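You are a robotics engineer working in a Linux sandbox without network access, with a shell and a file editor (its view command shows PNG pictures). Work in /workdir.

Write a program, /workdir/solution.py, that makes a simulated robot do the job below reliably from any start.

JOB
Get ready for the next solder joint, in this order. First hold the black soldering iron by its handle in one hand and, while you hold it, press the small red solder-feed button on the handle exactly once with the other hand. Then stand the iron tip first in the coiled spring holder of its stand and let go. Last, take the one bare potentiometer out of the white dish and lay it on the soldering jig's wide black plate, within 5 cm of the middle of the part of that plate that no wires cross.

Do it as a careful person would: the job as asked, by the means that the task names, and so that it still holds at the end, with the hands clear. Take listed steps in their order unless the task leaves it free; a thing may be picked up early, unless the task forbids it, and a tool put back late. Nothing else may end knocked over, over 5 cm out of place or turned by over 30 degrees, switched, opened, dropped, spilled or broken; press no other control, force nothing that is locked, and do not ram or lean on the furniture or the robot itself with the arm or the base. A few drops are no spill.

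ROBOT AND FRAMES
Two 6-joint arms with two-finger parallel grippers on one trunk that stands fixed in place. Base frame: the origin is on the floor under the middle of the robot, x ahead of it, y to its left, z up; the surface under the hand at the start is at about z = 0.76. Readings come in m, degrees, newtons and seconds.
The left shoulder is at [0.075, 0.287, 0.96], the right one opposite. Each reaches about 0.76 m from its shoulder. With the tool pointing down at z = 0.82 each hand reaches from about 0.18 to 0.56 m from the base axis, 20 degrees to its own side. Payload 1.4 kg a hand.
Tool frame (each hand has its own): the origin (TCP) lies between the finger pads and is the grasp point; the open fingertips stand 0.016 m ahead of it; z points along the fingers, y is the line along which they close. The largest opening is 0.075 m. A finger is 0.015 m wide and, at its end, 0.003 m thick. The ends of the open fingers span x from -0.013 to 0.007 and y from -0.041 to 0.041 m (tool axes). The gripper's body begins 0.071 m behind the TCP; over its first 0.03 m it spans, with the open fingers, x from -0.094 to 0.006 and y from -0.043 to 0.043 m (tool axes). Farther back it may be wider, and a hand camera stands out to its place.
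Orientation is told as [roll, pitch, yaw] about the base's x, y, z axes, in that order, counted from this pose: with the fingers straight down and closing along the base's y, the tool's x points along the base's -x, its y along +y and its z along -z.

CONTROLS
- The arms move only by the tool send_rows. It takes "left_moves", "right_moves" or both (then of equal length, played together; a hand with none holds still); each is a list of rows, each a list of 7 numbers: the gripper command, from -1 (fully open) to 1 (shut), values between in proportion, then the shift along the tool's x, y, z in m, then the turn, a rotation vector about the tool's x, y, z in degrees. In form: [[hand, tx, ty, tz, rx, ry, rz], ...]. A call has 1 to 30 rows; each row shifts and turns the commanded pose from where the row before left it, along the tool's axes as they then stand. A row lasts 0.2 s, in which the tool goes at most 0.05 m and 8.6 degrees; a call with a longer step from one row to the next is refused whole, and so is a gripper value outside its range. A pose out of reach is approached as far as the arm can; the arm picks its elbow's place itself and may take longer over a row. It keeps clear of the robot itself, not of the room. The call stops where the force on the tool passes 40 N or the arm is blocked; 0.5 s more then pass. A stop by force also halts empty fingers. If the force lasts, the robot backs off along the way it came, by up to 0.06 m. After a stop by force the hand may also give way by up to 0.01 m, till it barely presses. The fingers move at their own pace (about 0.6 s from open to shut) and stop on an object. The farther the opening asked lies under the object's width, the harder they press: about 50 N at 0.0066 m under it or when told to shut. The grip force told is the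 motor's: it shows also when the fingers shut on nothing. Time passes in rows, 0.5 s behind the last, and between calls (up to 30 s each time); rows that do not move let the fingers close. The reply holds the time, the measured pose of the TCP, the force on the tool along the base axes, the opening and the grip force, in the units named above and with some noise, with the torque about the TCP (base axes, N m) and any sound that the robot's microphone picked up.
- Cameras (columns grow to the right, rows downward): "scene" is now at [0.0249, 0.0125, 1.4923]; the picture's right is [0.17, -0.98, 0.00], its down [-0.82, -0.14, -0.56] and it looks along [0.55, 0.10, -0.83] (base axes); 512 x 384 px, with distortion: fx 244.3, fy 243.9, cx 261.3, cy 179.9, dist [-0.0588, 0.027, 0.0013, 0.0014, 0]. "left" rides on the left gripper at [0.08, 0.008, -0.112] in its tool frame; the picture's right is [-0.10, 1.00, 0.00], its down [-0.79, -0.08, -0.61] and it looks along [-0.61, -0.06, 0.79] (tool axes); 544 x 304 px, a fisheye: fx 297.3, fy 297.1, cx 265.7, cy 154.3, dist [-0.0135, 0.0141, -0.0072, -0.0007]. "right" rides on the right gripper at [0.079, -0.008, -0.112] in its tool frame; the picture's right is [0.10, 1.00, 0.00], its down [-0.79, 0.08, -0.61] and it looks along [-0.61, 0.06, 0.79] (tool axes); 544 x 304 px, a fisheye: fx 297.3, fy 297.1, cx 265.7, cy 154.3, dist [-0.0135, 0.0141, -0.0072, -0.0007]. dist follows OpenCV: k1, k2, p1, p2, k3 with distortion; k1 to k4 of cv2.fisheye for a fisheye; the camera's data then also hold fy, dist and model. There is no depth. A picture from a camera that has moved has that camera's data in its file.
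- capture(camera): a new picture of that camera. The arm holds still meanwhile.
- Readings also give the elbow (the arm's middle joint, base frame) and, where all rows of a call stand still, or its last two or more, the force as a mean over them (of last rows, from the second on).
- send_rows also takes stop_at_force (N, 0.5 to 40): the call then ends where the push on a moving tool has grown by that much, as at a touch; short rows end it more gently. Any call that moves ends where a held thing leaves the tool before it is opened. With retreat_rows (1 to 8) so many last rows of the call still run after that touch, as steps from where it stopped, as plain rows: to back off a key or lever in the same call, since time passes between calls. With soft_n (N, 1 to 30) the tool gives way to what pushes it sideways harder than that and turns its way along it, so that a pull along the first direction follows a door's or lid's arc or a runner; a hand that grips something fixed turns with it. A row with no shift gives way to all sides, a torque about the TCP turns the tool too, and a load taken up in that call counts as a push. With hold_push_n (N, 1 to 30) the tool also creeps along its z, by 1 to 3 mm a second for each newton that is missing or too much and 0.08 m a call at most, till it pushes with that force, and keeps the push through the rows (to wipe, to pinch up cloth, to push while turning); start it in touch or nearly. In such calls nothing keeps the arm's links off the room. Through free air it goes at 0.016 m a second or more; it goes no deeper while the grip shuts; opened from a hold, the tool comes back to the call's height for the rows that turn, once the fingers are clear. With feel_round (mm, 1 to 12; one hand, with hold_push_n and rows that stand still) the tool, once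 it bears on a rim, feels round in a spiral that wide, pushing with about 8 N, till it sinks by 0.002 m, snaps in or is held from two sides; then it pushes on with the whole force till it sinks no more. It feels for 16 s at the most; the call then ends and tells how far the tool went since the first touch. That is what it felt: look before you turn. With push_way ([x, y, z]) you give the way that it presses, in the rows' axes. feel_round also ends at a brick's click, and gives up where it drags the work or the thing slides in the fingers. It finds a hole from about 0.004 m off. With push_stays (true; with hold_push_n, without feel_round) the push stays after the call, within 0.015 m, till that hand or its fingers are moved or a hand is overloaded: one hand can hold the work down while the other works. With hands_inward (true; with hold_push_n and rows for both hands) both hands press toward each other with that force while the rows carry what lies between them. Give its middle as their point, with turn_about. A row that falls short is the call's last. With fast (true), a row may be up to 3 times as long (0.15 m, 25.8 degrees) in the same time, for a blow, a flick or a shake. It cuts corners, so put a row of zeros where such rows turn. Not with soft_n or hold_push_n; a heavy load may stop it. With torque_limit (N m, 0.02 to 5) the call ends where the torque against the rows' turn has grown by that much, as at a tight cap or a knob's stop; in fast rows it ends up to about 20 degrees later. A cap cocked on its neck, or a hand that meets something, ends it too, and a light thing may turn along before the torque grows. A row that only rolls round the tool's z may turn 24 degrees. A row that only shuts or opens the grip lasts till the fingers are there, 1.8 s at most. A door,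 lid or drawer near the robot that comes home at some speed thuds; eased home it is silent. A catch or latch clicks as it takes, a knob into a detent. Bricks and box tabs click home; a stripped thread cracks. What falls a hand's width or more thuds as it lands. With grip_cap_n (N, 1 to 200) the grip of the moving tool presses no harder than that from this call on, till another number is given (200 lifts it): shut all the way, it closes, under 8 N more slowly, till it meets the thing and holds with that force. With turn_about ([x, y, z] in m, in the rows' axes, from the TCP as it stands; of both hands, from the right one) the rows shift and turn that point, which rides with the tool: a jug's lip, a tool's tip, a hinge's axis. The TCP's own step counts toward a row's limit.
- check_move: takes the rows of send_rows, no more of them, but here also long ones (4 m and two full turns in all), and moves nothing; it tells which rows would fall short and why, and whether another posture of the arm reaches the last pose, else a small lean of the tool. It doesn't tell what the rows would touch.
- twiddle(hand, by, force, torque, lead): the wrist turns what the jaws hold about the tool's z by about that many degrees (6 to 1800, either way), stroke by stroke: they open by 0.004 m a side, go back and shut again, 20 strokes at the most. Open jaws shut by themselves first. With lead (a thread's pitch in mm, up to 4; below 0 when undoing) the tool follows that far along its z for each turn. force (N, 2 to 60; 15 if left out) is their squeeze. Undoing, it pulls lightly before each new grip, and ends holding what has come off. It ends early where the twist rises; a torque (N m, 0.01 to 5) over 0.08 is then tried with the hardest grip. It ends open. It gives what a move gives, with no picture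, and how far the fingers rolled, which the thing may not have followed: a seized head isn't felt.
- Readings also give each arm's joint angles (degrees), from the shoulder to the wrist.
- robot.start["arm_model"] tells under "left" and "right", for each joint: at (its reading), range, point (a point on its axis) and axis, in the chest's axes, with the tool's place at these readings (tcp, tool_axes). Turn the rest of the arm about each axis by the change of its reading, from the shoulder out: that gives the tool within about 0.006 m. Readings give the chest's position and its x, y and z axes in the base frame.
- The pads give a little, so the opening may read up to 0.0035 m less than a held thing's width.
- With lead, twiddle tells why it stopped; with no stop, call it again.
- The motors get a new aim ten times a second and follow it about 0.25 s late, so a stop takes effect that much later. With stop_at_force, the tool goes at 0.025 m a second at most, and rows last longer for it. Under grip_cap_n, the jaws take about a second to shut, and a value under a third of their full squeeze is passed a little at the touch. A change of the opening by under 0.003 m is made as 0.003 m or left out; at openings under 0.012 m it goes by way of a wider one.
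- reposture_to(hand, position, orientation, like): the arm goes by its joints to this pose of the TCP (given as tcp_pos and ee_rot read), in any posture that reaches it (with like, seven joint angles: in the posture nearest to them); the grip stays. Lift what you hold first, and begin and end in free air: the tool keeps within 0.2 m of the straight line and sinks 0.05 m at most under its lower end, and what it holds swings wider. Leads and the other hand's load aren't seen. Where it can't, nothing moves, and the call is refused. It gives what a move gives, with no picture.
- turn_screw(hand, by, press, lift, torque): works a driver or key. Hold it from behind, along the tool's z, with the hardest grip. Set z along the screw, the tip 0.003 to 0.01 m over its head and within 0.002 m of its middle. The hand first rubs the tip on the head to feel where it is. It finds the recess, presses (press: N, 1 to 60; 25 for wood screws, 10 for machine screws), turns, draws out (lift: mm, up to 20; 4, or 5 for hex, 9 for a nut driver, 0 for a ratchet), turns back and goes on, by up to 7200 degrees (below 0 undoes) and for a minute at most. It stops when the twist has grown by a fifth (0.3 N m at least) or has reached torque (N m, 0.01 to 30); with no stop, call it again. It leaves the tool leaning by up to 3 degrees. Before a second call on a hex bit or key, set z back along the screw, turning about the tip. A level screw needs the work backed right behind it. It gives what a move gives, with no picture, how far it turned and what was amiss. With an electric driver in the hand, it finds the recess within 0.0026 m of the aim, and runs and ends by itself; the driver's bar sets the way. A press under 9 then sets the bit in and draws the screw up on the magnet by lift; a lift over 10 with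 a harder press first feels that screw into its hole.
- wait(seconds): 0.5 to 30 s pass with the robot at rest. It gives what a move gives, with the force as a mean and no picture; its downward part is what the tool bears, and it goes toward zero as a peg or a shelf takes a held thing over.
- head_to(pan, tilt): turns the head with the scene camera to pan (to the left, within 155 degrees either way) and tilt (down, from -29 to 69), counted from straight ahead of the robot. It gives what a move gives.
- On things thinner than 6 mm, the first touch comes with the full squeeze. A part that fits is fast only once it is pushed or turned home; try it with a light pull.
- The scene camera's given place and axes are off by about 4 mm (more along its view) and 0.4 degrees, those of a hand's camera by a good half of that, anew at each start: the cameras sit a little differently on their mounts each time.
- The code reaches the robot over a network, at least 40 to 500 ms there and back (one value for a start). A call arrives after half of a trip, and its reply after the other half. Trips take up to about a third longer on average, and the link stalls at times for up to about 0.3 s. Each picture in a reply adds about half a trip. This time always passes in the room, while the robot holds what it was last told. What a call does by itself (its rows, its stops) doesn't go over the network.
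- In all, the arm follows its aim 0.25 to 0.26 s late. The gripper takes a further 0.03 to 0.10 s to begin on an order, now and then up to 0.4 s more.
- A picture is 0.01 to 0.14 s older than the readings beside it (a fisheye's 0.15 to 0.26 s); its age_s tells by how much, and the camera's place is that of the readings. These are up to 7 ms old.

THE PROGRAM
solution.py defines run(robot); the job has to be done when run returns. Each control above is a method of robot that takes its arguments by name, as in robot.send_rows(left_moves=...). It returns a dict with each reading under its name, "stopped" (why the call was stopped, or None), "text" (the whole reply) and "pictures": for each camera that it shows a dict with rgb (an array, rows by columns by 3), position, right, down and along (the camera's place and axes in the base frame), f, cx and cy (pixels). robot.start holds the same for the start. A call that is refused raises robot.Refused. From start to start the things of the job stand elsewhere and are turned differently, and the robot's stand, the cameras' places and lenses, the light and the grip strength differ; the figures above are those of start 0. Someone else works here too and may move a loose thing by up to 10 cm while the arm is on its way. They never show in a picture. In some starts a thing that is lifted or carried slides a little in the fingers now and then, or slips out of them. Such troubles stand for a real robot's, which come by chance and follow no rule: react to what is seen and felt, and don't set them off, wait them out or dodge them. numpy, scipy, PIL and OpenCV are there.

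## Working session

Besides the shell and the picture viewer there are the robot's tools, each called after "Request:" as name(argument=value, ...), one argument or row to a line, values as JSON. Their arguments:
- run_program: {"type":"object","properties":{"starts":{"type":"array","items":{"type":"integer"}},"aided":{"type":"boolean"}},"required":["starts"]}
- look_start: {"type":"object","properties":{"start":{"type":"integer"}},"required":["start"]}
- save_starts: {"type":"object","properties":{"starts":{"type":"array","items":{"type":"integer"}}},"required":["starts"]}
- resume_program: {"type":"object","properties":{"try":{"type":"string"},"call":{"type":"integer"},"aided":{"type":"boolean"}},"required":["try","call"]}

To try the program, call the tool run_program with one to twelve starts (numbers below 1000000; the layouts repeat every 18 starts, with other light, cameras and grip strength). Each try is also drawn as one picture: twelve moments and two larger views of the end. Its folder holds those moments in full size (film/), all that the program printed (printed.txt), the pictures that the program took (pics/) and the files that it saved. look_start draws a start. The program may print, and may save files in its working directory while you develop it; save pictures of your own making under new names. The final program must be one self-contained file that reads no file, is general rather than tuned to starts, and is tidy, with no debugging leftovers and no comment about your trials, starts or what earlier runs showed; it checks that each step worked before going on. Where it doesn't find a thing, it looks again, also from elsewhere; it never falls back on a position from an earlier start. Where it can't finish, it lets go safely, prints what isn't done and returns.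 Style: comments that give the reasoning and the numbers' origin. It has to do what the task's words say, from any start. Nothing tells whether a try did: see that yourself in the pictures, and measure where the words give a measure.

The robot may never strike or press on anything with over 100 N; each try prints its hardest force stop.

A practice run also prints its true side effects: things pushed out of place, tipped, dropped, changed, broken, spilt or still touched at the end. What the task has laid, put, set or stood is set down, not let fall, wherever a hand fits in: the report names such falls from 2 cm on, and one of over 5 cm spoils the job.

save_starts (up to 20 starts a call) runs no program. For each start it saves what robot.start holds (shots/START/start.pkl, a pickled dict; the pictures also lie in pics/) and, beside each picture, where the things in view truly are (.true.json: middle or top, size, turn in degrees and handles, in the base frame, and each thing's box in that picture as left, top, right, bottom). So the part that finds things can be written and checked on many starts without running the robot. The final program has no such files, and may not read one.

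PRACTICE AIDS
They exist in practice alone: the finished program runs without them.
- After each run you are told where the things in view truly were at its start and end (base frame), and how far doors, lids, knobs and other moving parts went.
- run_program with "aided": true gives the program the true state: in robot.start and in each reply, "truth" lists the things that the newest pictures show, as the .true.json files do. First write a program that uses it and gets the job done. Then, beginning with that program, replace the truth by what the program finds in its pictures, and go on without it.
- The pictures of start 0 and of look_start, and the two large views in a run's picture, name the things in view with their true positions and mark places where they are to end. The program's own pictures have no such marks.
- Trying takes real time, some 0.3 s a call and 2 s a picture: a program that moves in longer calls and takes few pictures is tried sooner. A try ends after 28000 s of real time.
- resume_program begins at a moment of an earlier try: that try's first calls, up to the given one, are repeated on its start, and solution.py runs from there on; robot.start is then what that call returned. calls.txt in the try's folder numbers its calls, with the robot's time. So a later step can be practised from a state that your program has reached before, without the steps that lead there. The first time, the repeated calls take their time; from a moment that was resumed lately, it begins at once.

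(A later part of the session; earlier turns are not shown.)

```bash
cd /workdir && cat tmp/lab.py && wc -l src/*.py
```

```text
# press lab: appended to the wrapper
_run=run
from job import *
run=_run
class Lab(IronJob):
    def _stroke(self, button, axes):
        rig, presser, holder = self.rig, self.rig.left, self.hand
        rel=(button-holder.tcp)@holder.axes; home=holder.tcp,holder.axes; q=holder.joints
        def j5(d):
            a=holder.pose_at(q); b=holder.pose_at(q+[0,0,0,0,d,0]); return home[0]+b[0]-a[0], b[1]@a[1].T@home[1]
        up=1 if (j5(1)[0]+j5(1)[1]@rel-button)[2]>0 else -1
        job.log('joints',presser.joints,holder.joints,up)
        PAD=np.array([-0.006,0.0375,0.004])
        def state():
            r=rig.robot.capture(camera='right'); return [t['now'] for t in r['truth'] if t['name']=='solder feed button']
        def touch(point,dz): return holder.tcp+holder.axes@rel+dz*UP-axes@point,axes
        def line(arm,goal,n):
            w=turn_between(arm.axes,goal[1]); return [(arm.tcp+(goal[0]-arm.tcp)*(k+1)/n, arm.axes@Rotation.from_rotvec(w*(k+1)/n,degrees=True).as_matrix()) for k in range(n)]
        def hover(point,dz,gap):
            c0=rig.clicks
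            rig.follow({presser:line(presser,presser.tipped(touch(point,dz),-0.022),4),holder:[j5(-3*up),j5(-3*up),j5(-1*up),j5(0.7*up)]})
            t=touch(point,dz)
            for _ in range(3):
                d=presser.tcp[2]-t[0][2]-gap
                if d<0.002: break
                rig.tip(presser,d,3)
            self.check_hold()
            return t,((presser.tcp-t[0])*1000).round(1),rig.clicks-c0
        def report(name,t,off,c0,act,back):
            z0=holder.tcp; l0=presser.tcp; c1=rig.clicks; t0=rig.reading['clock']; act(); c2=rig.clicks; z1=holder.tcp; l1=presser.tcp; t1=rig.reading['clock']; g=presser.gap
            now=state(); back(); c3=rig.clicks
            job.log('S',name,'clicks',c0,c2-c1,c3-c2,now,'off',off,'right',((z1-z0)*1000).round(1),'left',((l1-l0)*1000).round(1),round(t1-t0,1),g)
        for k in range(9):
            t,off,c0=hover(FLANK,0.005,0.012); h=presser.tcp[2]-t[0][2]
            if k%2==0: report('A1',t,off,c0,lambda:rig.tip(presser,h+0.016,10),lambda:rig.tip(presser,-h-0.02,3))
            else: report('A2',t,off,c0,lambda:rig.fingers(presser,min(2*(h+0.010),0.075)),lambda:rig.fingers(presser,0.0))
        rig.move(presser,touch(FLANK,0.03)[0]-0.05*axes[:,2],axes)
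        presser.set_opening(FULL_OPENING)
        rig.move(presser,touch(PAD,0.028)[0]-0.045*axes[:,2],axes)
        rig.place(presser,touch(PAD,0.028)[0],axes)
        for k in range(10):
            t,off,c0=hover(PAD,0.004,0.011); h=presser.tcp[2]-t[0][2]; gap=max(FULL_OPENING-2*(h+0.010),0.03)
            report('B1' if k%2==0 else 'B2',t,off,c0,lambda:rig.fingers(presser,gap,grip_cap_n=7 if k%2==0 else 200),lambda:rig.fingers(presser,FULL_OPENING))
        raise SystemExit
job.IronJob=Lab
def run(robot):
    try: _run(robot)
    except SystemExit: pass
  146 src/a_geom.py
  327 src/b_vision.py
  265 src/c_motion.py
  626 src/d_job.py
 1364 total
```

```bash
cd /workdir && cat src/a_geom.py src/c_motion.py
```

```text
"""Get ready for the next solder joint.

The right hand picks the iron up, the left presses its feed button once, the right stands the
iron in its coil, and the left moves the potentiometer from the dish to the jig's plate.

The head camera is coarse but true, so it says roughly where things are. The hands truly lie
millimetres and degrees from their readings, so each fine step is measured with a hand camera,
between the very two things that have to meet.
"""
import contextlib
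import copy

import cv2
import numpy as np
from scipy.spatial.transform import Rotation

UP = np.array([0.0, 0.0, 1.0])

# Sizes and heights of the things (m), measured on the bench, whose top is at 0.76.
BENCH_Z = 0.76
IRON_Z = 0.771           # the lying iron's axis
BUTTON_OVER_AXIS = 0.013
TIP_AHEAD = 0.114        # from the button's middle to the tip
MOUTH_Z = 0.842          # the coil's top turn
MOUTH_RADIUS = 0.013
COIL_DEPTH = 0.067       # from the mouth down to where the tip rests
POT_Z = 0.773            # the middle of the potentiometer's can, which is 0.014 wide
DISH_Z = 0.763           # the dish's floor
PLATE_Z = 0.779

# The robot's hands, in tool axes.
FULL_OPENING = 0.075
FINGERTIP = np.array([-0.003, 0.0, 0.016])    # the middle of the shut fingers' end
FLANK = np.array([-0.006, -0.005, -0.005])    # the outside of one shut finger
HAND_CAMERA = np.array([0.08, 0.008, -0.112])


class Trouble(Exception):
    """A step didn't work out; the text says what was seen or felt."""


# ---------------------------------------------------------------------------- geometry

def unit(v):
    v = np.asarray(v, float)
    return v / np.linalg.norm(v, axis=-1, keepdims=True)


def flat(v):
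    return np.asarray(v, float) * [1, 1, 0]


def level(degrees):
    """The level unit vector with this heading."""
    return np.array([np.cos(np.radians(degrees)), np.sin(np.radians(degrees)), 0.0])


def heading(v):
    return np.degrees(np.arctan2(v[1], v[0]))


def turned(axis, degrees):
    return cv2.Rodrigues(unit(axis) * np.radians(degrees))[0]


def turn_between(a, b):
    """The rotation vector (degrees, in a's axes) that takes orientation a to b."""
    return Rotation.from_matrix(a.T @ b).as_rotvec(degrees=True)


def tool_axes(ahead, above, angle):
    """Tool axes with the fingers `angle` off `ahead`, away from `above`, the camera ahead."""
    c, s = np.cos(np.radians(angle)), np.sin(np.radians(angle))
    x, z = s * ahead + c * above, c * ahead - s * above
    return np.column_stack([x, np.cross(z, x), z])


class Picture:
    """A picture with its camera's lens and place."""

    def __init__(self, data):
        self.rgb = np.asarray(data["rgb"], np.float32)
        self.place = np.array(data["position"], float)
        self.axes = np.array([data["right"], data["down"], data["along"]], float).T
        self.focal = np.array([data["f"], data["fy"]])
        self.centre = np.array([data["cx"], data["cy"]])
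        self.dist = np.array(data["dist"], float)
        self.fisheye = data["model"] == "fisheye"
        self.free = np.ones(self.rgb.shape[:2], np.float32)

    def hide_hand(self, tcp, axes, gap):
        """Mark the pixels that the camera's own fingers and gripper body fill."""
        for side in (-1, 1):
            # A finger is a wedge, from its end to the gripper's body; 2 mm are added all round.
            corners = [(x, side * (gap / 2 + y), z) for z, xs, ys in (
                (0.019, (-0.012, 0.007), (-0.002, 0.006)),
                (-0.055, (-0.05, 0.007), (-0.002, 0.034))) for x in xs for y in ys]
            outline = self.pixel(tcp + np.array(corners) @ axes.T)
            cv2.fillConvexPoly(self.free, cv2.convexHull(np.int32(outline)), 0)
        self.free[int(self.pixel(tcp + axes @ [0, 0, -0.055])[1]):, 80:-80] = 0

    def _bend(self, ideal):
        """The lens: ideal image coordinates (angles, for a fisheye) to distorted ones."""
        a, b = ideal[..., 0], ideal[..., 1]
        r2 = a * a + b * b
        if self.fisheye:
            return ideal * np.polyval([*self.dist[::-1], 1], r2)[..., None]
        k1, k2, p1, p2, k3 = self.dist
        gain = np.polyval([k3, k2, k1, 1], r2)
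        return np.stack([a * gain + 2 * p1 * a * b + p2 * (r2 + 2 * a * a),
                         b * gain + 2 * p2 * a * b + p1 * (r2 + 2 * b * b)], -1)

    def pixel(self, points):
        seen = (np.asarray(points, float) - self.place) @ self.axes
        across, depth = seen[..., :2], seen[..., 2:]
        if self.fisheye:
            radius = np.linalg.norm(across, axis=-1, keepdims=True) + 1e-12
            ideal = across * np.arctan2(radius, depth) / radius
        else:
            ideal = across / np.maximum(depth, 1e-3)
        return self._bend(ideal) * self.focal + self.centre

    def ray(self, pixels):
        bent = (np.asarray(pixels, float) - self.centre) / self.focal
        ideal = bent.copy()
        for _ in range(8):
            ideal += bent - self._bend(ideal)
        radius = np.linalg.norm(ideal, axis=-1, keepdims=True) + 1e-12
        depth = radius / np.tan(radius) if self.fisheye else np.ones_like(radius)
        return unit(np.concatenate([ideal, depth], -1)) @ self.axes.T

    def at_height(self, pixels, z):
        """Where the pixels' rays meet the level z."""
        ray = self.ray(pixels)
        return self.place + ray * (z - self.place[2]) / ray[..., 2:]

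    def anchor(self, seen_at, true_place):
        """Turn the camera's axes so that what it sees at one place comes to lie at the other."""
        seen, true = unit(seen_at - self.place), unit(true_place - self.place)
        self.axes = cv2.Rodrigues(np.cross(seen, true))[0] @ self.axes

    def sample(self, points):
        """The colours at a grid of points, and how freely each is seen (0 to 1)."""
        at = np.clip(self.pixel(points), -9, 9999).astype(np.float32)
        return [cv2.remap(image, at[..., 0], at[..., 1], cv2.INTER_LINEAR)
                for image in (self.rgb, self.free)]


# ------------------------------------------------------------------------------ motion

class Arm:
    """One arm: its latest readings and its kinematics. A pose is (TCP, tool axes)."""

    JOINTS = [0, 1, 3, 4, 5, 6]    # the third of the seven readings is a dummy

    def __init__(self, rig, side):
        self.rig, self.side = rig, side
        self.grip = -1.0
        model = rig.reading["arm_model"][side]
        chest = np.array(rig.reading["chest position"])
        self.zero, self.limits, points, directions = (
            np.array(model[key], float)[self.JOINTS] for key in ("at", "range", "point", "axis"))
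        self.points, self.directions = points + chest, unit(directions)
        self.rest = (np.array(model["tcp"]) + chest,
                     Rotation.from_matrix(np.array(model["tool_axes"]).T).as_matrix())

    def _read(self, name):
        return np.array(self.rig.reading[f"{self.side}_{name}"], float)

    @property
    def tcp(self):
        return self._read("tcp_pos")

    @property
    def axes(self):
        turn = Rotation.from_euler("xyz", self._read("ee_rot"), degrees=True)
        return turn.as_matrix() @ np.diag([-1.0, 1.0, -1.0])

    @property
    def gap(self):
        return float(self._read("finger_gap"))

    @property
    def joints(self):
        return self._read("joint angles")[self.JOINTS]

    def set_opening(self, gap):
        """The opening that the following rows ask for; 0 shuts the fingers."""
        self.grip = 1 - 2 * gap / FULL_OPENING

    def _chain(self, joints):
        turn, shift, points, directions = np.eye(3), np.zeros(3), [], []
        for point, direction, angle in zip(self.points, self.directions, joints - self.zero):
            points.append(turn @ point + shift)
            directions.append(turn @ direction)
            own = turned(direction, angle)
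            turn, shift = turn @ own, shift + turn @ (point - own @ point)
        return turn @ self.rest[0] + shift, turn @ self.rest[1], np.array(points), np.array(directions)

    def pose_at(self, joints):
        return self._chain(joints)[:2]

    def tipped(self, pose, drop):
        """The pose after the wrist's pitch joint alone has lowered the TCP by `drop`."""
        _, _, points, directions = self._chain(self.joints)
        tcp, axes = pose
        lever, hinge = (axes @ (v @ self.axes) for v in (self.tcp - points[3], directions[3]))
        turn = turned(hinge, np.degrees(-drop / np.cross(hinge, lever)[2]))
        return tcp - lever + turn @ lever, turn @ axes

    def solve(self, pose):
        """Elbow-up joint angles for a pose (damped least squares), or None."""
        joints = np.array([10.0, 30.0, 90.0, 30.0, 90.0, 0.0])
        for _ in range(40):
            tcp, axes, points, directions = self._chain(joints)
            # A radian of turn weighs as 0.2 m, the hand's length.
            error = np.r_[pose[0] - tcp, 0.2 * cv2.Rodrigues(pose[1] @ axes.T)[0].ravel()]
            if np.linalg.norm(error) < 3e-4:
                return joints
            slope = np.r_[np.cross(directions, tcp - points).T, 0.2 * directions.T]
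            step = np.linalg.solve(slope.T @ slope + 1e-4 * np.eye(6), slope.T @ error)
            step *= min(1.0, 0.4 / abs(step).max())
            joints = np.clip(joints + np.degrees(step), *(self.limits + [2, -2]).T)
        return None

    def strain(self, *poses):
        """0 for poses that are held at ease, more near a joint's end, infinite out of reach.

        With the elbow bent by under 60 degrees the arm hunts about its aim by up to 0.01 m.
        """
        worst = 0.0
        for pose in poses:
            joints = self.solve(pose)
            if joints is None:
                return np.inf
            spare = abs(joints[:, None] - self.limits).min()
            worst = max(worst, max(65 - joints[2], 0) / 10 + max(12 - spare, 0) / 5)
        return worst


def easiest(options, strain):
    """The option with the least sum of its own cost and its strain; options are (cost, option)."""
    best, least = None, np.inf
    for cost, option in sorted(options, key=lambda pair: pair[0]):
        if cost >= least:
            break
        total = cost + strain(option)
        if total < least:
            best, least = option, total
    if best is None:
        raise Trouble("that place is out of reach")
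    return best


class Rig:
    """The robot: moves, pictures and what it hears."""

    # Swung out to the sides and high, the arms leave the head a free view of the bench.
    PARKED = np.array([-45.0, 0.0, 100.0, 75.0, 90.0, 0.0])

    def __init__(self, robot):
        self.robot, self.reading = robot, robot.start
        self.left, self.right = Arm(self, "left"), Arm(self, "right")
        self.head = np.array(robot.start["pictures"]["scene"]["position"])
        self.clicks = 0

    def _note(self, reply):
        self.reading = reply
        self.clicks += sum(line.count("click") for line in reply["text"].splitlines()
                           if "heard" in line)
        return reply["stopped"]

    def wait(self, seconds=0.5):
        self._note(self.robot.wait(seconds=seconds))

    def head_to(self, pan, tilt):
        if abs(np.array(self.reading["head pan, tilt"]) - [pan, tilt]).max() > 1:
            self._note(self.robot.head_to(pan=pan, tilt=tilt))

    def follow(self, paths, **options):
        """Play a list of poses for each arm, a row a pose. Returns why it stopped, or None.

        Rows are steps from the commanded pose. Counting them from the measured pose makes up
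        for the arm's standing off its command.
        """
        moves = {}
        for arm, path in paths.items():
            path = [(arm.tcp, arm.axes), *path]
            moves[f"{arm.side}_moves"] = [
                [float(v) for v in (arm.grip, *a[1].T @ (b[0] - a[0]), *turn_between(a[1], b[1]))]
                for a, b in zip(path, path[1:])]
        for first in range(0, len(path) - 1, 30):
            part = {name: rows[first:first + 30] for name, rows in moves.items()}
            stopped = self._note(self.robot.send_rows(**part, **options))
            if stopped:
                return stopped
        return None

    def tip(self, arm, drop, rows):
        """Lower the hand by its wrist's pitch joint alone, or raise it if `drop` is below 0."""
        pose = arm.tcp, arm.axes
        return self.follow({arm: [arm.tipped(pose, drop * (k + 1) / rows) for k in range(rows)]})

    def _travel(self, ways, step, **options):
        """Follow each arm's way, a function from 0..1 to poses, in rows of at most `step`."""
        rows = 1
        for way in ways.values():
            marks = [way(s) for s in np.linspace(0, 1, 21)]
            for a, b in zip(marks, marks[1:]):
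                # 7 degrees a row stay under the limit of 8.6.
                need = max(np.linalg.norm(b[0] - a[0]) / step,
                           np.linalg.norm(turn_between(a[1], b[1])) / 7)
                rows = max(rows, int(np.ceil(20 * need)))
        return self.follow({arm: [way((k + 1) / rows) for k in range(rows)]
                            for arm, way in ways.items()}, **options)

    def glide(self, arm, tcp, axes=None, step=0.025, **options):
        """Go straight to a pose. Returns why it stopped, or None."""
        here, now = arm.tcp, arm.axes
        turn = turn_between(now, now if axes is None else axes)
        return self._travel({arm: lambda s: (
            here + s * (tcp - here), now @ Rotation.from_rotvec(s * turn, degrees=True).as_matrix())},
            step, **options)

    def move(self, arm, tcp, axes=None, step=0.025):
        """Glide through what should be free air."""
        stopped = self.glide(arm, tcp, axes, step)
        if stopped:
            raise Trouble(f"the {arm.side} hand was stopped: {stopped}")

    def place(self, arm, tcp, axes=None):
        """Move, and once more if friction has left the hand over 2 mm off.

        The soft wrist overshoots quick steps by 0.005 and more, so these are slow.
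        """
        axes = arm.axes if axes is None else axes
        self.move(arm, tcp, axes, 0.008)
        if np.linalg.norm(arm.tcp - tcp) > 0.002:
            self.move(arm, tcp, axes, 0.004)

    def swing(self, goals):
        """Take arms far, joint by joint, never dipping below the lower end of the way."""
        def way_of(arm, goal):
            start, end = arm.joints, goal if isinstance(goal, np.ndarray) else arm.solve(goal)
            if end is None:
                raise Trouble(f"the {arm.side} hand can't reach that place")
            lowest = min(arm.tcp[2], arm.pose_at(end)[0][2])

            def way(s):
                tcp, axes = arm.pose_at(start + s * (end - start))
                return np.maximum(tcp, [-9, -9, lowest]), axes
            return way
        stopped = self._travel({arm: way_of(arm, goal) for arm, goal in goals.items()}, 0.035)
        if stopped:
            raise Trouble(f"the arms were stopped: {stopped}")

    def rise(self, arm, z):
        """Straight up to this height. Friction eats up to 0.02 of a move that turns back."""
        for _ in range(2):
            if arm.tcp[2] < z - 0.005:
                self.move(arm, flat(arm.tcp) + UP * z)

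    def park(self, *arms):
        away = [arm for arm in arms if abs(arm.joints - self.PARKED).max() > 10]
        for arm in away:
            self.rise(arm, 0.89)    # the fingertips then clear the coil and the tape roll
        if away:
            self.swing({arm: self.PARKED for arm in away})

    def touch_down(self, arm, expected):
        """Lower the hand till it rests lightly on something, with the TCP near this height.

        Joint friction drowns a light touch in the force reading, but not in the height: two
        steps of 0.0022 lower a free hand by 0.002 and more, a resting one by under 0.001.
        The arm is so soft that these steps press with about 2 N.
        """
        highest = expected + 0.012    # the hand truly hangs up to 0.01 under its reading
        if arm.tcp[2] > highest + 0.008:
            self.move(arm, flat(arm.tcp) + UP * (highest + 0.005), step=0.003)
        heights = [arm.tcp[2]]
        while heights[-1] > expected - 0.009:
            self.move(arm, arm.tcp - 0.0022 * UP)
            heights.append(arm.tcp[2])
            # Until the hand is under way, the steps may only be taking up the joints' friction.
            steps = 2 if heights[-1] < min(highest, heights[0] - 0.003) else 8
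            if len(heights) > steps and heights[-1 - steps] - heights[-1] < 0.0014:
                break
        log("creep", np.round((np.array(heights) - expected) * 1000, 1))
        if heights[-1] > highest:
            raise Trouble(f"the {arm.side} hand met something on its way down")

    def fingers(self, arm, gap, **options):
        """Open or shut on the spot; a single still row lasts till the fingers are there."""
        arm.set_opening(gap)
        self.follow({arm: [(arm.tcp, arm.axes)]}, **options)

    def look(self, arm=None):
        """A picture of the head or of a hand."""
        if arm is None:
            return Picture(self.robot.capture(camera="scene")["pictures"]["scene"])
        # A hand's picture is older than its pose and is far off it while the arm still creeps.
        # So it is only trusted when the one before shows the same.
        before = None
        for _ in range(8):
            picture = Picture(self.robot.capture(camera=arm.side)["pictures"][arm.side])
            picture.hide_hand(arm.tcp, arm.axes, arm.gap)
            if before is not None and np.median(np.hypot(*flow(before, picture).T)) < 2.0:
                break
            before = picture
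            self.wait()
        return picture
```

```bash
cd /workdir && sed -n 1,400p src/d_job.py
```

```text
# --------------------------------------------------------------------------------- job

HEAD_POSES = [(0, 55), (-20, 60), (20, 60), (0, 45)]    # pan and tilt; the first shows all


def survey(rig, find, what):
    """Find something in the head's picture, from other angles too."""
    for pan, tilt in HEAD_POSES:
        rig.head_to(pan, tilt)
        found = find(rig.look())
        if found is not None:
            return found
    raise Trouble(f"the head doesn't see {what}")


def iron_on_bench(picture):
    for button, degrees in find_irons(bench_view(picture, IRON_Z + BUTTON_OVER_AXIS, 0.002)):
        if button[1] < 0.2:    # within the right arm's reach
            return button, degrees
    return None


def mouth_on_bench(picture):
    return find_mouth(bench_view(picture, MOUTH_Z, 0.002))


class CoilWatch:
    """The head's and the left hand's camera, both at rest, watch the iron come into the coil."""

    def __init__(self, rig, room):
        """The left fingers keep `room` (m) from the head's line of sight to the coil."""
        self.rig, self.mouth = rig, survey(rig, mouth_on_bench, "the coil")
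        aside = unit(np.cross(UP, self.mouth - rig.head))

        def post(degrees, distance):
            """The camera looks down at the mouth by 28 degrees. With the fingers 41 degrees off
            upright, 0.15 above the mouth show between them."""
            axes = tool_axes(-level(degrees), UP, 90 + 41)
            sight = level(degrees) * np.cos(np.radians(28)) - UP * np.sin(np.radians(28))
            return self.mouth - distance * sight - axes @ HAND_CAMERA, axes

        def strain(pose):
            ends = pose[0] + (FINGERTIP + np.outer([-1, 1], [0, 0.041, 0])) @ pose[1].T
            return rig.left.strain(pose) if min((ends - self.mouth) @ aside) > room else np.inf

        # The wider the angle between the two lines of sight, the better they fix a place.
        pose = easiest([((70 - angle) / 15 + (distance - 0.25) * 15,
                         post(heading(self.mouth) - angle, distance))
                        for angle in (40, 45, 50, 60, 70)
                        for distance in (0.25, 0.275, 0.3, 0.35, 0.4)], strain)
        log("post", pose[0], rig.left.solve(pose))
        rig.left.set_opening(FULL_OPENING)
        rig.swing({rig.left: pose})
        self.empty = [rig.look(rig.left), rig.look()]
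        for picture, slack in zip(self.empty, (12.0, 1.0)):
            # Both cameras see the mouth: that takes out the error of each one's direction.
            picture.anchor(self._mouth_in(picture, slack), self.mouth)

    def _mouth_in(self, picture, slack):
        """A point on the line of sight to the mouth, at most `slack` degrees off the expected one."""
        expected = unit(self.mouth - picture.place)
        # To a camera that points some degrees off, the mouth has its true size on another level.
        for rise in (0.0, 0.025, -0.025):
            seen = find_mouth(TopView(picture, self.mouth, 0.09, MOUTH_Z + rise, 0.001))
            if seen is not None and unit(seen - picture.place) @ expected > np.cos(np.radians(slack)):
                return seen
        raise Trouble("the coil is no longer where it was")

    def _again(self, empty):
        """A new picture from the same place, with the corrected axes of the empty one."""
        new, picture = self.rig.look(self.rig.left if empty.fisheye else None), copy.copy(empty)
        picture.rgb = new.rgb
        if empty.fisheye:
            picture.centre = empty.centre + np.median(flow(empty, new), 0)
        return picture

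    def held_iron(self, height, left):
        """Where the iron's axis passes the mouth, its lean, and its tip's height over the mouth."""
        sights = []
        for empty, reach in zip(self.empty, (0.04, 0.03)):
            picture = self._again(empty)
            if empty.fisheye and height > 0:
                self._mouth_in(picture, 2.0)
            sights.append(sight_iron(empty, picture, self.mouth, height, reach, left, 0.13))
            height = sights[0][3]
        across, offsets, leans, heights, matches = (np.array(v) for v in zip(*sights))
        offset, lean = (np.r_[np.linalg.solve(across[:, :2], v), 0] for v in (offsets, leans))
        # An iron beyond the mouth looks higher than it is; its middle is what was matched.
        sight = self.mouth - self.empty[0].place
        beyond = (offset + lean * (height + 0.06)) @ flat(sight) / (flat(sight) @ flat(sight))
        height += beyond * sight[2]
        log("measure", (offset * 1000).round(1), np.degrees(lean).round(1), height, "match", matches.round(2), heights)
        self.rig.debug("measure")
        # An iron matches by 0.7 and more, stray changes by under 0.4.
        if matches.min() < 0.5:
            raise Trouble("the iron isn't seen over the coil")
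        return offset, lean, height

    def iron_stands(self, left):
        """Whether a camera sees the handle rise from the coil. One is enough, since the other
        may have it before something black."""
        for empty in self.empty[::-1]:
            _, offset, lean, height, match = sight_iron(empty, self._again(empty), self.mouth,
                                                        -COIL_DEPTH, 0.02, left, 0.19)
            log("stands", offset, np.degrees(lean), height, match)
            if match > 0.5 and abs(offset) < 0.03:
                return True
        return False


class IronJob:
    """Pick the iron up, press its button and stand it in the coil."""

    NAME = "pressing the iron's button and standing it in its coil"
    # The iron is held behind its button, so that the other hand gets at that, and with the
    # camera on the tip's side: only so can the wrist stand it up. The fingers stand 80 degrees
    # off the tip. With less, the cables catch behind the fingers' wide roots; with more, the
    # camera hangs as low as the tape roll beside the stand.
    BEHIND, ANGLE = 0.045, 80
    AHEAD, ABOVE = tool_axes(level(0), UP, ANGLE)[[0, 2]]    # the iron's directions in tool axes

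    def __init__(self, rig):
        self.rig, self.hand = rig, rig.right
        self.lay = None    # the hand's pose where it took the iron
        self.gripped = False
        self.presses = 0
        self.room = 0.025  # for the watch on the coil: its radius and the left hand's error

    def axes(self, degrees):
        """The hand's axes for a level iron with this heading."""
        return tool_axes(level(degrees), UP, self.ANGLE)

    def holding(self):
        return self.gripped and 0.015 < self.hand.gap < 0.032    # handle and hose: 0.025

    def check_hold(self):
        if not self.holding():
            raise Trouble("the iron is not in the hand")

    def attempt(self):
        if not self.holding():
            self.pick()
        if not self.presses:
            self.press()
        self.stand()

    def _seen_below(self, button, degrees, slack):
        """Find the iron again with the hand's camera, near where it should be."""
        view = TopView(self.rig.look(self.hand), button, slack + 0.03, IRON_Z + BUTTON_OVER_AXIS,
                       0.001)
        for place, found in find_irons(view, degrees + np.arange(-60.0, 60.0, 1.0)):
            if np.linalg.norm(place - button) < slack:
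                return place, found
        raise Trouble("the iron is no longer where it was")

    def _button_in_hand(self):
        """The button as the hand's camera sees it: its pixels, and its place in tool axes."""
        hand = self.hand
        picture, above = self.rig.look(hand), hand.axes @ self.ABOVE
        # With the fingertips on the bench the button's top lies 0.007 over the TCP.
        expected = hand.tcp + hand.axes @ (self.BEHIND * self.AHEAD + 0.007 * self.ABOVE)
        mask = red_spot(picture, expected, 90)
        if mask is None:
            self.gripped = False    # fingers that don't shut may only have caught the hose
            raise Trouble("the right hand doesn't see the button")
        ray = picture.ray(pixels_of(mask).mean(0))
        button = picture.place + ray * ((expected - picture.place) @ above) / (ray @ above)
        return mask, (button - hand.tcp) @ hand.axes

    def pick(self):
        rig, hand = self.rig, self.hand
        rig.park(rig.left, hand)
        button, degrees = survey(rig, iron_on_bench, "the iron")
        log("head iron", button, degrees)

        def over(height, ahead=0.0):
            """The pose over the grasp; the jaws turn the iron a little if the wrist can't."""
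            # Handle and feed hose together have their middle 0.003 left of the button.
            tcp = (flat(button) + (ahead - self.BEHIND) * level(degrees)
                   + 0.003 * level(degrees + 90) + UP * (BENCH_Z + 0.017 + height))
            return easiest([(abs(turn) / 2, (tcp, self.axes(degrees + turn)))
                            for turn in range(-20, 21, 4)], hand.strain)

        hand.set_opening(0.055)
        rig.swing({hand: over(0.11, 0.08)})
        button, degrees = self._seen_below(button, degrees, 0.13)
        log("look iron", button, degrees)
        for _ in range(4):
            aim = button
            rig.move(hand, *over(0.045))
            button, degrees = self._seen_below(button, degrees, 0.06)
            log("hover iron", button, degrees)
            if np.linalg.norm(button - aim) < 0.015:
                break
        rig.place(hand, *over(0.035))
        rig.touch_down(hand, over(0.0)[0][2])
        _, button = self._button_in_hand()
        log("before grip", button @ self.AHEAD, button[1])
        if abs(button @ self.AHEAD - self.BEHIND) > 0.012 or abs(button[1] - 0.003) > 0.013:
            raise Trouble("the handle is not between the fingers")
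        rig.fingers(hand, 0.0)
        log("gap", hand.gap)
        self.gripped, self.lay = True, (hand.tcp, hand.axes)
        self.check_hold()
        rig.rise(hand, 0.86)
        self.check_hold()

    def press(self):
        rig, holder, presser = self.rig, self.hand, self.rig.left

        def presser_side(degrees):
            """From the iron's left, 68 degrees off its tip, which is easy for both wrists."""
            return level(degrees + 68)

        def presser_axes(degrees):
            """Shut fingers across the iron, one flank down, the camera toward the tip.

            A fingertip's edge would dig into the button and catch on it; the flat flank doesn't.
            It slopes by 11 degrees, so it is nearly level when the fingers dip by 17.
            """
            side = presser_side(degrees)
            return tool_axes(-side * np.cos(np.radians(17)) - UP * np.sin(np.radians(17)),
                             np.cross(side, UP), 0)

        def strain(option):
            tcp, degrees = option
            return (holder.strain((tcp, self.axes(degrees)))
                    + presser.strain((tcp + self.BEHIND * level(degrees), presser_axes(degrees))))

        # The iron stays low and near the clear place where it lay, in case it slips, but far
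        # enough out for the left wrist to pass the trunk.
        near = np.array([max(self.lay[0][0], 0.35), self.lay[0][1], 0.91])
        tcp, degrees = easiest([(15 * np.hypot(x, y) + abs(degrees - 80) / 30,
                                 (near + [x, y, 0], degrees))
                                for x in (0.0, 0.03) for y in (0.0, 0.04, 0.08, 0.12)
                                for degrees in (70, 80, 90)], strain)
        log("press at", tcp, degrees, strain((tcp, degrees)))
        rig.move(holder, tcp, self.axes(degrees))
        self.check_hold()

        whole, in_hand = self._button_in_hand()
        button = holder.tcp + holder.axes @ in_hand
        side, axes = presser_side(degrees), presser_axes(degrees)
        log("in hand", in_hand, "button", button)

        def aim_again():
            """The left camera gives the line to the button; how far along it is kept as it was."""
            picture = rig.look(presser)
            mask = red_spot(picture, button, 70)
            if mask is None:
                raise Trouble("the left hand doesn't see the button")
            ray = picture.ray(pixels_of(mask).mean(0))
            return picture.place + ray * (ray @ (button - picture.place)), ray

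        presser.set_opening(0.0)
        rig.swing({presser: (button + 0.08 * side + 0.10 * UP - axes @ FINGERTIP, axes)})
        rig.move(presser, button + 0.045 * side + 0.05 * UP - axes @ FINGERTIP, axes)
        button, ray = aim_again()
        log("left sees", button, ray)
        # The right camera looks squarely at the button. The fingertip creeps along the left
        # camera's line till it hides part of the button from there: that gives the missing depth.
        button, was_short = button - 0.012 * ray, False
        for _ in range(10):
            rig.place(presser, button + 0.028 * UP - axes @ FINGERTIP, axes)
            self.check_hold()
            button, ray = aim_again()
            red = redness(cv2.GaussianBlur(rig.look(holder).rgb, (0, 0), 0.8)) > 0.2
            hidden = 1 - red[whole].mean()
            tip = presser.tcp + presser.axes @ FINGERTIP
            log("hover", (tip - button) * 1000, "share", hidden)
            if hidden < 0.12:
                button, was_short = button + 0.009 * ray, True
                continue
            # The slanting fingertip hides the button's 0.008 of width within 0.012 of travel.
            short = 0.012 * (0.5 - hidden)
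            button = button + ray * ((tip - button) @ side - short) / (ray @ side)
            if hidden < 0.88 or was_short:
                break
        else:
            raise Trouble("the fingertip didn't come over the button")

        self._stroke(button, axes)
        self._withdraw_left()

    def _stroke(self, button, axes):
        """One press, made by the wrist's pitch joint alone.

        A wrist that is pushed back by the button gives way in jerks, and the button springs out
        and clicks again. A wrist that does the pushing is kept from going back by its friction.
        """
        rig, presser = self.rig, self.rig.left
        heard = rig.clicks
        touch = button + 0.005 * UP - axes @ FLANK, axes    # the button is seen by its side
        rig.place(presser, *presser.tipped(touch, -0.02))
        self.check_hold()
        # The button is at its stop when the wrist is told 0.012 past the touch; the rest is for
        # play and error. At 0.014 m/s the hand doesn't bounce off it.
        drop = presser.tcp[2] - touch[0][2] + 0.028
        log("stroke", button, drop)
        rig.tip(presser, drop, 17)
        if rig.clicks == heard:
            rig.tip(presser, 0.012, 5)
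        rig.tip(presser, -drop - 0.012, 5)
        self.presses = rig.clicks - heard
        log("clicks", self.presses)
        if not self.presses:
            raise Trouble("the button didn't click")

    def _withdraw_left(self):
        left = self.rig.left
        if abs(left.joints - self.rig.PARKED).max() > 10:
            self.rig.move(left, left.tcp - 0.08 * left.axes[:, 2] + 0.05 * UP)
            self.rig.park(left)

    def _wait_aside(self):
        """Hold the iron level over the place where it lay, out of the cameras' way to the coil."""
        rig, hand = self.rig, self.hand
        aside = flat(self.lay[0]) + UP * 0.87, self.lay[1]
        if (hand.axes @ self.AHEAD)[2] < -0.5:
            rig.rise(hand, MOUTH_Z + 0.21)    # the tip, 0.16 under the TCP, then clears the coil
            rig.swing({hand: (aside[0] + UP * 0.06, aside[1])})
        rig.move(hand, *aside)

    def stand(self):
        rig, hand = self.rig, self.hand
        self._wait_aside()
        self.check_hold()
        self.room += 0.015    # so that a further attempt looks from elsewhere
        watch = CoilWatch(rig, self.room - 0.015)
        tip = self._button_in_hand()[1] - BUTTON_OVER_AXIS * self.ABOVE + TIP_AHEAD * self.AHEAD

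        def tip_over(height, axes):
            return watch.mouth + UP * height - axes @ tip, axes

        def upright(degrees):
            return tool_axes(-UP, -level(degrees), self.ANGLE)

        # Fingers that point 55 degrees off the head's line of sight leave it a view of the iron.
        axes = easiest([(abs(off - 55) / 20, upright(heading(watch.mouth - rig.head) + off))
                        for off in range(35, 90, 10)],
                       lambda axes: hand.strain(tip_over(-COIL_DEPTH, axes), tip_over(0.04, axes)))
        log("upright", hand.solve(tip_over(0.04, axes)), hand.solve(tip_over(-COIL_DEPTH, axes)))
        # Turn it upright on the way, high enough for the tip to pass over everything. The cables
        # trail back to the right; with the fingers pointing ahead they fall beside the hand.
        goal = tip_over(0.06, axes)[0]
        rig.rise(hand, 0.93)
        rig.swing({hand: (flat(hand.tcp + goal) / 2 + UP * goal[2], upright(-5))})
        self.check_hold()
        rig.move(hand, goal, axes)
        height = 0.04
        rig.move(hand, *tip_over(height, axes), 0.008)

        def left():
            return -hand.axes[:, 1]

        def astray(offset, shunned=0.003):
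            """The feed tube stands out to the left, so the barrel belongs right of the middle."""
            return offset + shunned * flat(left())

        for _ in range(6):
            self.check_hold()
            offset, lean, height = watch.held_iron(height, left())
            if np.linalg.norm(astray(offset)) < 0.004 and np.linalg.norm(lean) < 0.1:
                break
            # Right the iron about its tip, and bring that over the mouth.
            goal = hand.tcp + hand.axes @ tip - astray(offset) - lean * height + UP * (0.025 - height)
            axes = cv2.Rodrigues(np.cross(lean, UP) * 0.7)[0] @ hand.axes
            rig.place(hand, goal - axes @ tip, axes)
            height = 0.025
        else:
            raise Trouble("the iron's tip didn't come over the coil's mouth")

        def tip_z():
            return (hand.tcp + hand.axes @ tip)[2]

        # In along the iron's own axis, at first only so far that both cameras see the barrel.
        mouth_z = tip_z() - height
        rig.glide(hand, hand.tcp - astray(offset) - (UP + lean) * (height + 0.03), step=0.004,
                  stop_at_force=15)
        self.check_hold()
        offset, lean, height = watch.held_iron(tip_z() - mouth_z, left())
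        if np.linalg.norm(offset) > MOUTH_RADIUS + 0.002:
            raise Trouble("the iron's tip went beside the coil")
        # The wrist is too soft to feel the floor without levering at the loose stand. So the rest
        # goes by the readings, from the mean of the two measured heights. The hose's nut reaches
        # 0.016 to the left, and passes the rim with the barrel 0.005 right of the middle.
        floor = (mouth_z + tip_z() - height) / 2 - COIL_DEPTH
        rig.glide(hand, hand.tcp - astray(offset, 0.005) - UP * (tip_z() - floor) / 3, step=0.004,
                  stop_at_force=15)
        rig.glide(hand, hand.tcp - UP * (tip_z() - floor), step=0.004, stop_at_force=15)
        log("short", tip_z() - floor, rig.reading["right_wrist_force"])
        self.rig.debug("short")
        self.check_hold()
        # If the nut does rest on the rim, 0.014 short, it slides in as soon as the iron is free.
        if tip_z() > floor + 0.02:
            raise Trouble("the iron doesn't go down in the coil")
        side = left()
        self.gripped = False
```

```bash
cd /workdir; cat tmp/wrapper.py
```

```text
# dev wrapper: runs job.py with logging
import sys, pickle, traceback; sys.path.insert(0,'/workdir')
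import numpy as np, job
np.set_printoptions(precision=4,suppress=True,linewidth=200)
class Spy:
    def __init__(s,robot): s._r=robot; s.start=robot.start; s.Refused=robot.Refused; s.last=robot.start; s.log=[]; s.truth=None; s.n=0; s.out=open('dev.txt','w'); s.npic=0
    def __getattr__(s,name):
        def call(**kw):
            r=getattr(s._r,name)(**kw); s.n+=1
            if name=='capture':
                c=kw['camera']; s.truth=r.get('truth')
                s.log.append(dict(cam=c,pic=r['pictures'][c],read={k:v for k,v in s.last.items() if k not in('pictures','arm_model','truth','text')},truth=s.truth,call=s.n,tag=''))
            else:
                s.last=r
                x=[l for l in r['text'].split('\n') if 'heard' in l]
                if x or r['stopped']: s.say('  *',r['stopped'] or '',x)
            return r
        return call
    def say(s,*a):
        print(f'[c{s.n} p{len(s.log)-1} t{s.last["clock"]}]',*[f'{v:.4g}' if isinstance(v,float) else v for v in a],file=s.out,flush=True)
        if s.log and not s.log[-1]['tag']: s.log[-1]['tag']=str(a[0])
def run(robot):
    spy=Spy(robot); job.log=spy.say; job.print=spy.say
    def debug(rig,tag,*a):
        if tag=='short' and spy.truth: spy.capture(camera='scene'); tag='measure'
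        if tag in('opened','backed') and spy.truth:
            spy.capture(camera='right'); T={t['name']:t for t in reversed(spy.truth)}
            spy.say(tag,rig.right.tcp,[T[n].get('centre',T[n].get('top')) for n in ('soldering iron','spring holder') if n in T])
        T={t['name']:t for t in reversed(spy.truth or [])}
        if 'soldering iron' in T and 'solder feed button' in T and 'spring holder' in T and tag=='measure':
            i,u=T['soldering iron'],T['solder feed button']; n=-job.unit(u['axis']); B=np.array(u['centre'])-0.011*n; t=B-np.array(i['handles'][0]); t=job.unit(t-n*(t@n))
            M=np.array(T['spring holder']['top'])+[0.002,0.001,0.065]; tip=B+0.114*t
            spy.say('   true ',((B+t*(M[2]-B[2])/t[2])-M)*1000,np.degrees(job.flat(t/t[2])),tip[2]-M[2])
    job.Rig.debug=debug
    try: job.run(spy)
    except Exception: spy.say(traceback.format_exc()); print('CRASH')
    finally: pickle.dump(spy.log,open('log.pkl','wb'))
```

```bash
cd /workdir && sed -n 400,630p src/d_job.py
```

```text
        self.gripped = False
        # Opened wider, a finger would get under the cables' arch. The hand backs out and rises
        # on the trunk's side before it swings over them.
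        rig.fingers(hand, 0.045)
        self.rig.debug("opened")
        rig.move(hand, hand.tcp - 0.08 * hand.axes[:, 2], step=0.012)
        self.rig.debug("backed")
        rig.move(hand, hand.tcp + [-0.05, 0, 0.06])
        rig.park(hand)
        if not watch.iron_stands(side):
            raise Trouble("the iron isn't seen standing in the coil")

    def back_off(self):
        """After trouble: both hands clear, ready for another attempt."""
        rig, hand = self.rig, self.hand
        self._withdraw_left()
        if self.holding():
            return
        self.gripped = False
        if hand.grip > 0.9 and hand.gap > 0.003 and hand.tcp[2] > self.lay[0][2] + 0.05:
            # What is still caught is let go low, yet with the fingers clear of a lying button.
            self._wait_aside()
            rig.move(hand, self.lay[0] + 0.04 * UP, step=0.008)
        rig.fingers(hand, FULL_OPENING)
        rig.park(hand)

    def give_up(self):
        """Lay the iron back where it lay."""
        if self.holding():
            self._wait_aside()
            self.rig.touch_down(self.hand, self.lay[0][2])
            self.rig.fingers(self.hand, 0.055)
        self.rig.park(self.hand)


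class PotJob:
    """Take the potentiometer out of the dish and lay it on the plate."""

    NAME = "laying the potentiometer on the jig's plate"
    # Its speck includes the shaft. With the speck here, in tool axes, the pads cover the can.
    SPECK = np.array([-0.004, 0.0, 0.013])
    CARRY = 0.035    # over the dish's floor, whose rim is 0.018 high

    def __init__(self, rig):
        self.rig, self.hand = rig, rig.left
        rig.park(rig.left, rig.right)
        rig.head_to(*HEAD_POSES[0])
        self.untouched = rig.look()    # tells later which specks are new
        self.last = None               # where the potentiometer last was
        self.taken = None              # the hand's pose where it took the potentiometer
        self.over_ground = None        # the TCP's height over the ground there

    def axes(self, place, heights):
        """Fingers down and across the shaft, leaning away from the shoulder as far as need be."""
        def leaning(degrees):
            return (turned(np.cross(place - self.hand.points[0], UP), degrees)
                    @ tool_axes(level(90), UP, 90))
        return easiest([(degrees / 8, leaning(degrees)) for degrees in range(0, 41, 5)],
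                       lambda axes: self.hand.strain(*[(place + UP * h, axes) for h in heights]))

    def holding(self):
        return self.hand.grip > 0.9 and 0.004 < self.hand.gap < 0.028    # the can is 0.014 wide

    def check_hold(self):
        if not self.holding():
            raise Trouble("the potentiometer is not in the hand")

    def attempt(self):
        if not self.holding():
            self.pick()
        self.lay()

    def _likely_places(self, picture):
        """The specks in the dish, then new ones near where the potentiometer last was; or None."""
        places, near = [], self.last
        # Only the left arm's side is searched; sheets of paper elsewhere look much like a dish.
        dish = find_dish(TopView(picture, (0.47, 0.3), (0.33, 0.28), DISH_Z + 0.008, 0.003))
        if dish is not None:
            middle, degrees = dish
            near = middle if near is None else near
            places = [place for place, _ in find_pots(picture, middle, 0.08)
                      if abs((place - middle) @ level(degrees)) < 0.067
                      and abs((place - middle) @ level(degrees + 90)) < 0.042][:2]
        if near is not None:
            then = find_pots(self.untouched, near, 0.17)
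            places += [place for place, score in find_pots(picture, near, 0.15)
                       if not any(np.linalg.norm(place - old) < 0.012 and was > score / 2
                                  for old, was in then)][:3]
        return places or None

    @staticmethod
    def _seen_below(picture, pot, slack):
        """The potentiometer in the hand's picture, near where it should be; or None."""
        found = find_pots(picture, pot, slack, pot[2])
        log("specks", [(p.round(4).tolist(), round(float(q), 2)) for p, q in found])
        return min((place for place, score in found if score > 0.3),
                   key=lambda place: np.linalg.norm(place - pot), default=None)

    def _find(self):
        """Bring the hand over the potentiometer. Returns its place and the ground's height."""
        rig, hand = self.rig, self.hand
        rig.park(hand, rig.right)
        hand.set_opening(0.06)
        for guess in survey(rig, self._likely_places, "the potentiometer"):
            log("head pot", guess)
            try:
                axes = self.axes(guess, (0.0, 0.09))
            except Trouble:
                continue
            rig.swing({hand: (guess + UP * 0.09, axes)})
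            picture = rig.look(hand)
            ground = PLATE_Z if plate_below(picture, guess) else DISH_Z    # after a slip, either
            pot = self._seen_below(picture, guess + UP * (ground - DISH_Z), 0.04)
            if pot is not None:
                return pot, ground
        raise Trouble("the left hand doesn't see the potentiometer")

    def pick(self):
        rig, hand = self.rig, self.hand
        self.last, ground = self._find()
        axes = self.axes(self.last, (0.0, 0.04))

        def tcp_height(gap):
            """With the lower fingertip on the ground."""
            return ground + max(-(axes @ (FINGERTIP + [0, y, 0]))[2]
                                for y in (-gap / 2 - 0.003, gap / 2 + 0.003))

        def astray():
            return flat(self.last - hand.tcp - hand.axes @ self.SPECK)

        # Down in stages, with a look after each. Never up: the wrist would swing 0.01 aside.
        hand.set_opening(0.04)
        for clear, step, slack in ((0.045, 0.008, 0.01), (0.028, 0.004, 0.005), (0.014, 0.003, 0.003)):
            for _ in range(5):
                height = min(tcp_height(0.04) + clear, hand.tcp[2])
                rig.move(hand, flat(self.last - axes @ self.SPECK) + UP * height, axes, step)
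                pot = self._seen_below(rig.look(hand), self.last, 0.025)
                if pot is None:
                    raise Trouble("the potentiometer is no longer where it was")
                self.last = pot
                log("stage", clear, round((hand.tcp[2] - tcp_height(0.04)) * 1000, 1), astray() * 1000)
                if np.linalg.norm(astray()) < slack:
                    break
        if np.linalg.norm(astray()) > 0.006:
            raise Trouble("the fingers didn't come round the potentiometer")
        # A finger that rests on the light dish drags it along, so most of the closing comes first.
        # It is gentle, since a hard pinch on the round can would flick it away.
        rig.fingers(hand, 0.026, grip_cap_n=7)
        rig.touch_down(hand, tcp_height(0.026))
        for force in (7, 25):
            rig.fingers(hand, 0.0, grip_cap_n=force)
            log("gap", hand.gap)
            self.check_hold()
        self.taken, self.over_ground = (hand.tcp, hand.axes), hand.tcp[2] - ground
        rig.rise(hand, DISH_Z + self.over_ground + self.CARRY)
        self.check_hold()

    def _set_down(self, height):
        rig, hand = self.rig, self.hand
        rig.touch_down(hand, height)
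        self.check_hold()
        self.last = hand.tcp
        # Wide enough for the fingers to pass it when the wrist swings aside on the way up.
        rig.fingers(hand, 0.045)
        rig.park(hand)

    def lay(self):
        rig, hand = self.rig, self.hand
        goal = survey(rig, find_plate, "the jig's plate")
        axes = self.axes(goal, (0.015, 0.05))
        rig.move(hand, flat(goal) + UP * (DISH_Z + self.over_ground + self.CARRY), axes, 0.015)
        self.check_hold()
        log("over plate", goal, hand.tcp, hand.gap)
        if not plate_below(rig.look(hand), hand.tcp + hand.axes @ self.SPECK):
            raise Trouble("the jig's plate is no longer where it was")
        self._set_down(PLATE_Z + self.over_ground)

        def laid(picture):
            middle = find_plate(picture)
            found = [] if middle is None else find_pots(picture, middle, 0.04, PLATE_Z + 0.008)
            log("laid", middle, found)
            return True if any(score > 0.15 for _, score in found) else None

        survey(rig, laid, "the potentiometer in the middle of the plate")

    def back_off(self):
        """After trouble: the hand out of the head's view, ready for another attempt."""
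        rig, hand = self.rig, self.hand
        if self.holding():
            rig.rise(hand, self.taken[0][2] + self.CARRY)
            rig.move(hand, flat(self.taken[0]) + UP * hand.tcp[2], self.taken[1], 0.015)
            return
        if hand.grip > 0.9:
            self.last = hand.tcp
        rig.fingers(hand, 0.04)
        rig.park(hand)

    def give_up(self):
        """Put the potentiometer back where it lay."""
        if self.holding():
            self._set_down(self.taken[0][2])


def carry_out(job, refused):
    """Attempt a job a few times; None when it is done, else what went wrong last."""
    for _ in range(7):
        try:
            return job.attempt()
        except (Trouble, refused) as trouble:
            reason = trouble
        print(f"While {job.NAME}: {reason}.")
        with contextlib.suppress(Trouble, refused):
            job.back_off()
    with contextlib.suppress(Trouble, refused):
        job.give_up()
    return reason


def run(robot):
    rig = Rig(robot)
    iron, pot = IronJob(rig), PotJob(rig)
    for job in (iron, pot):
        reason = carry_out(job, robot.Refused)
        if reason is not None:
            print(f"Not done: {job.NAME}, since {reason}.")
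    if iron.presses != 1:
        print(f"Not done: one press of the feed button; it clicked {iron.presses} times.")
```

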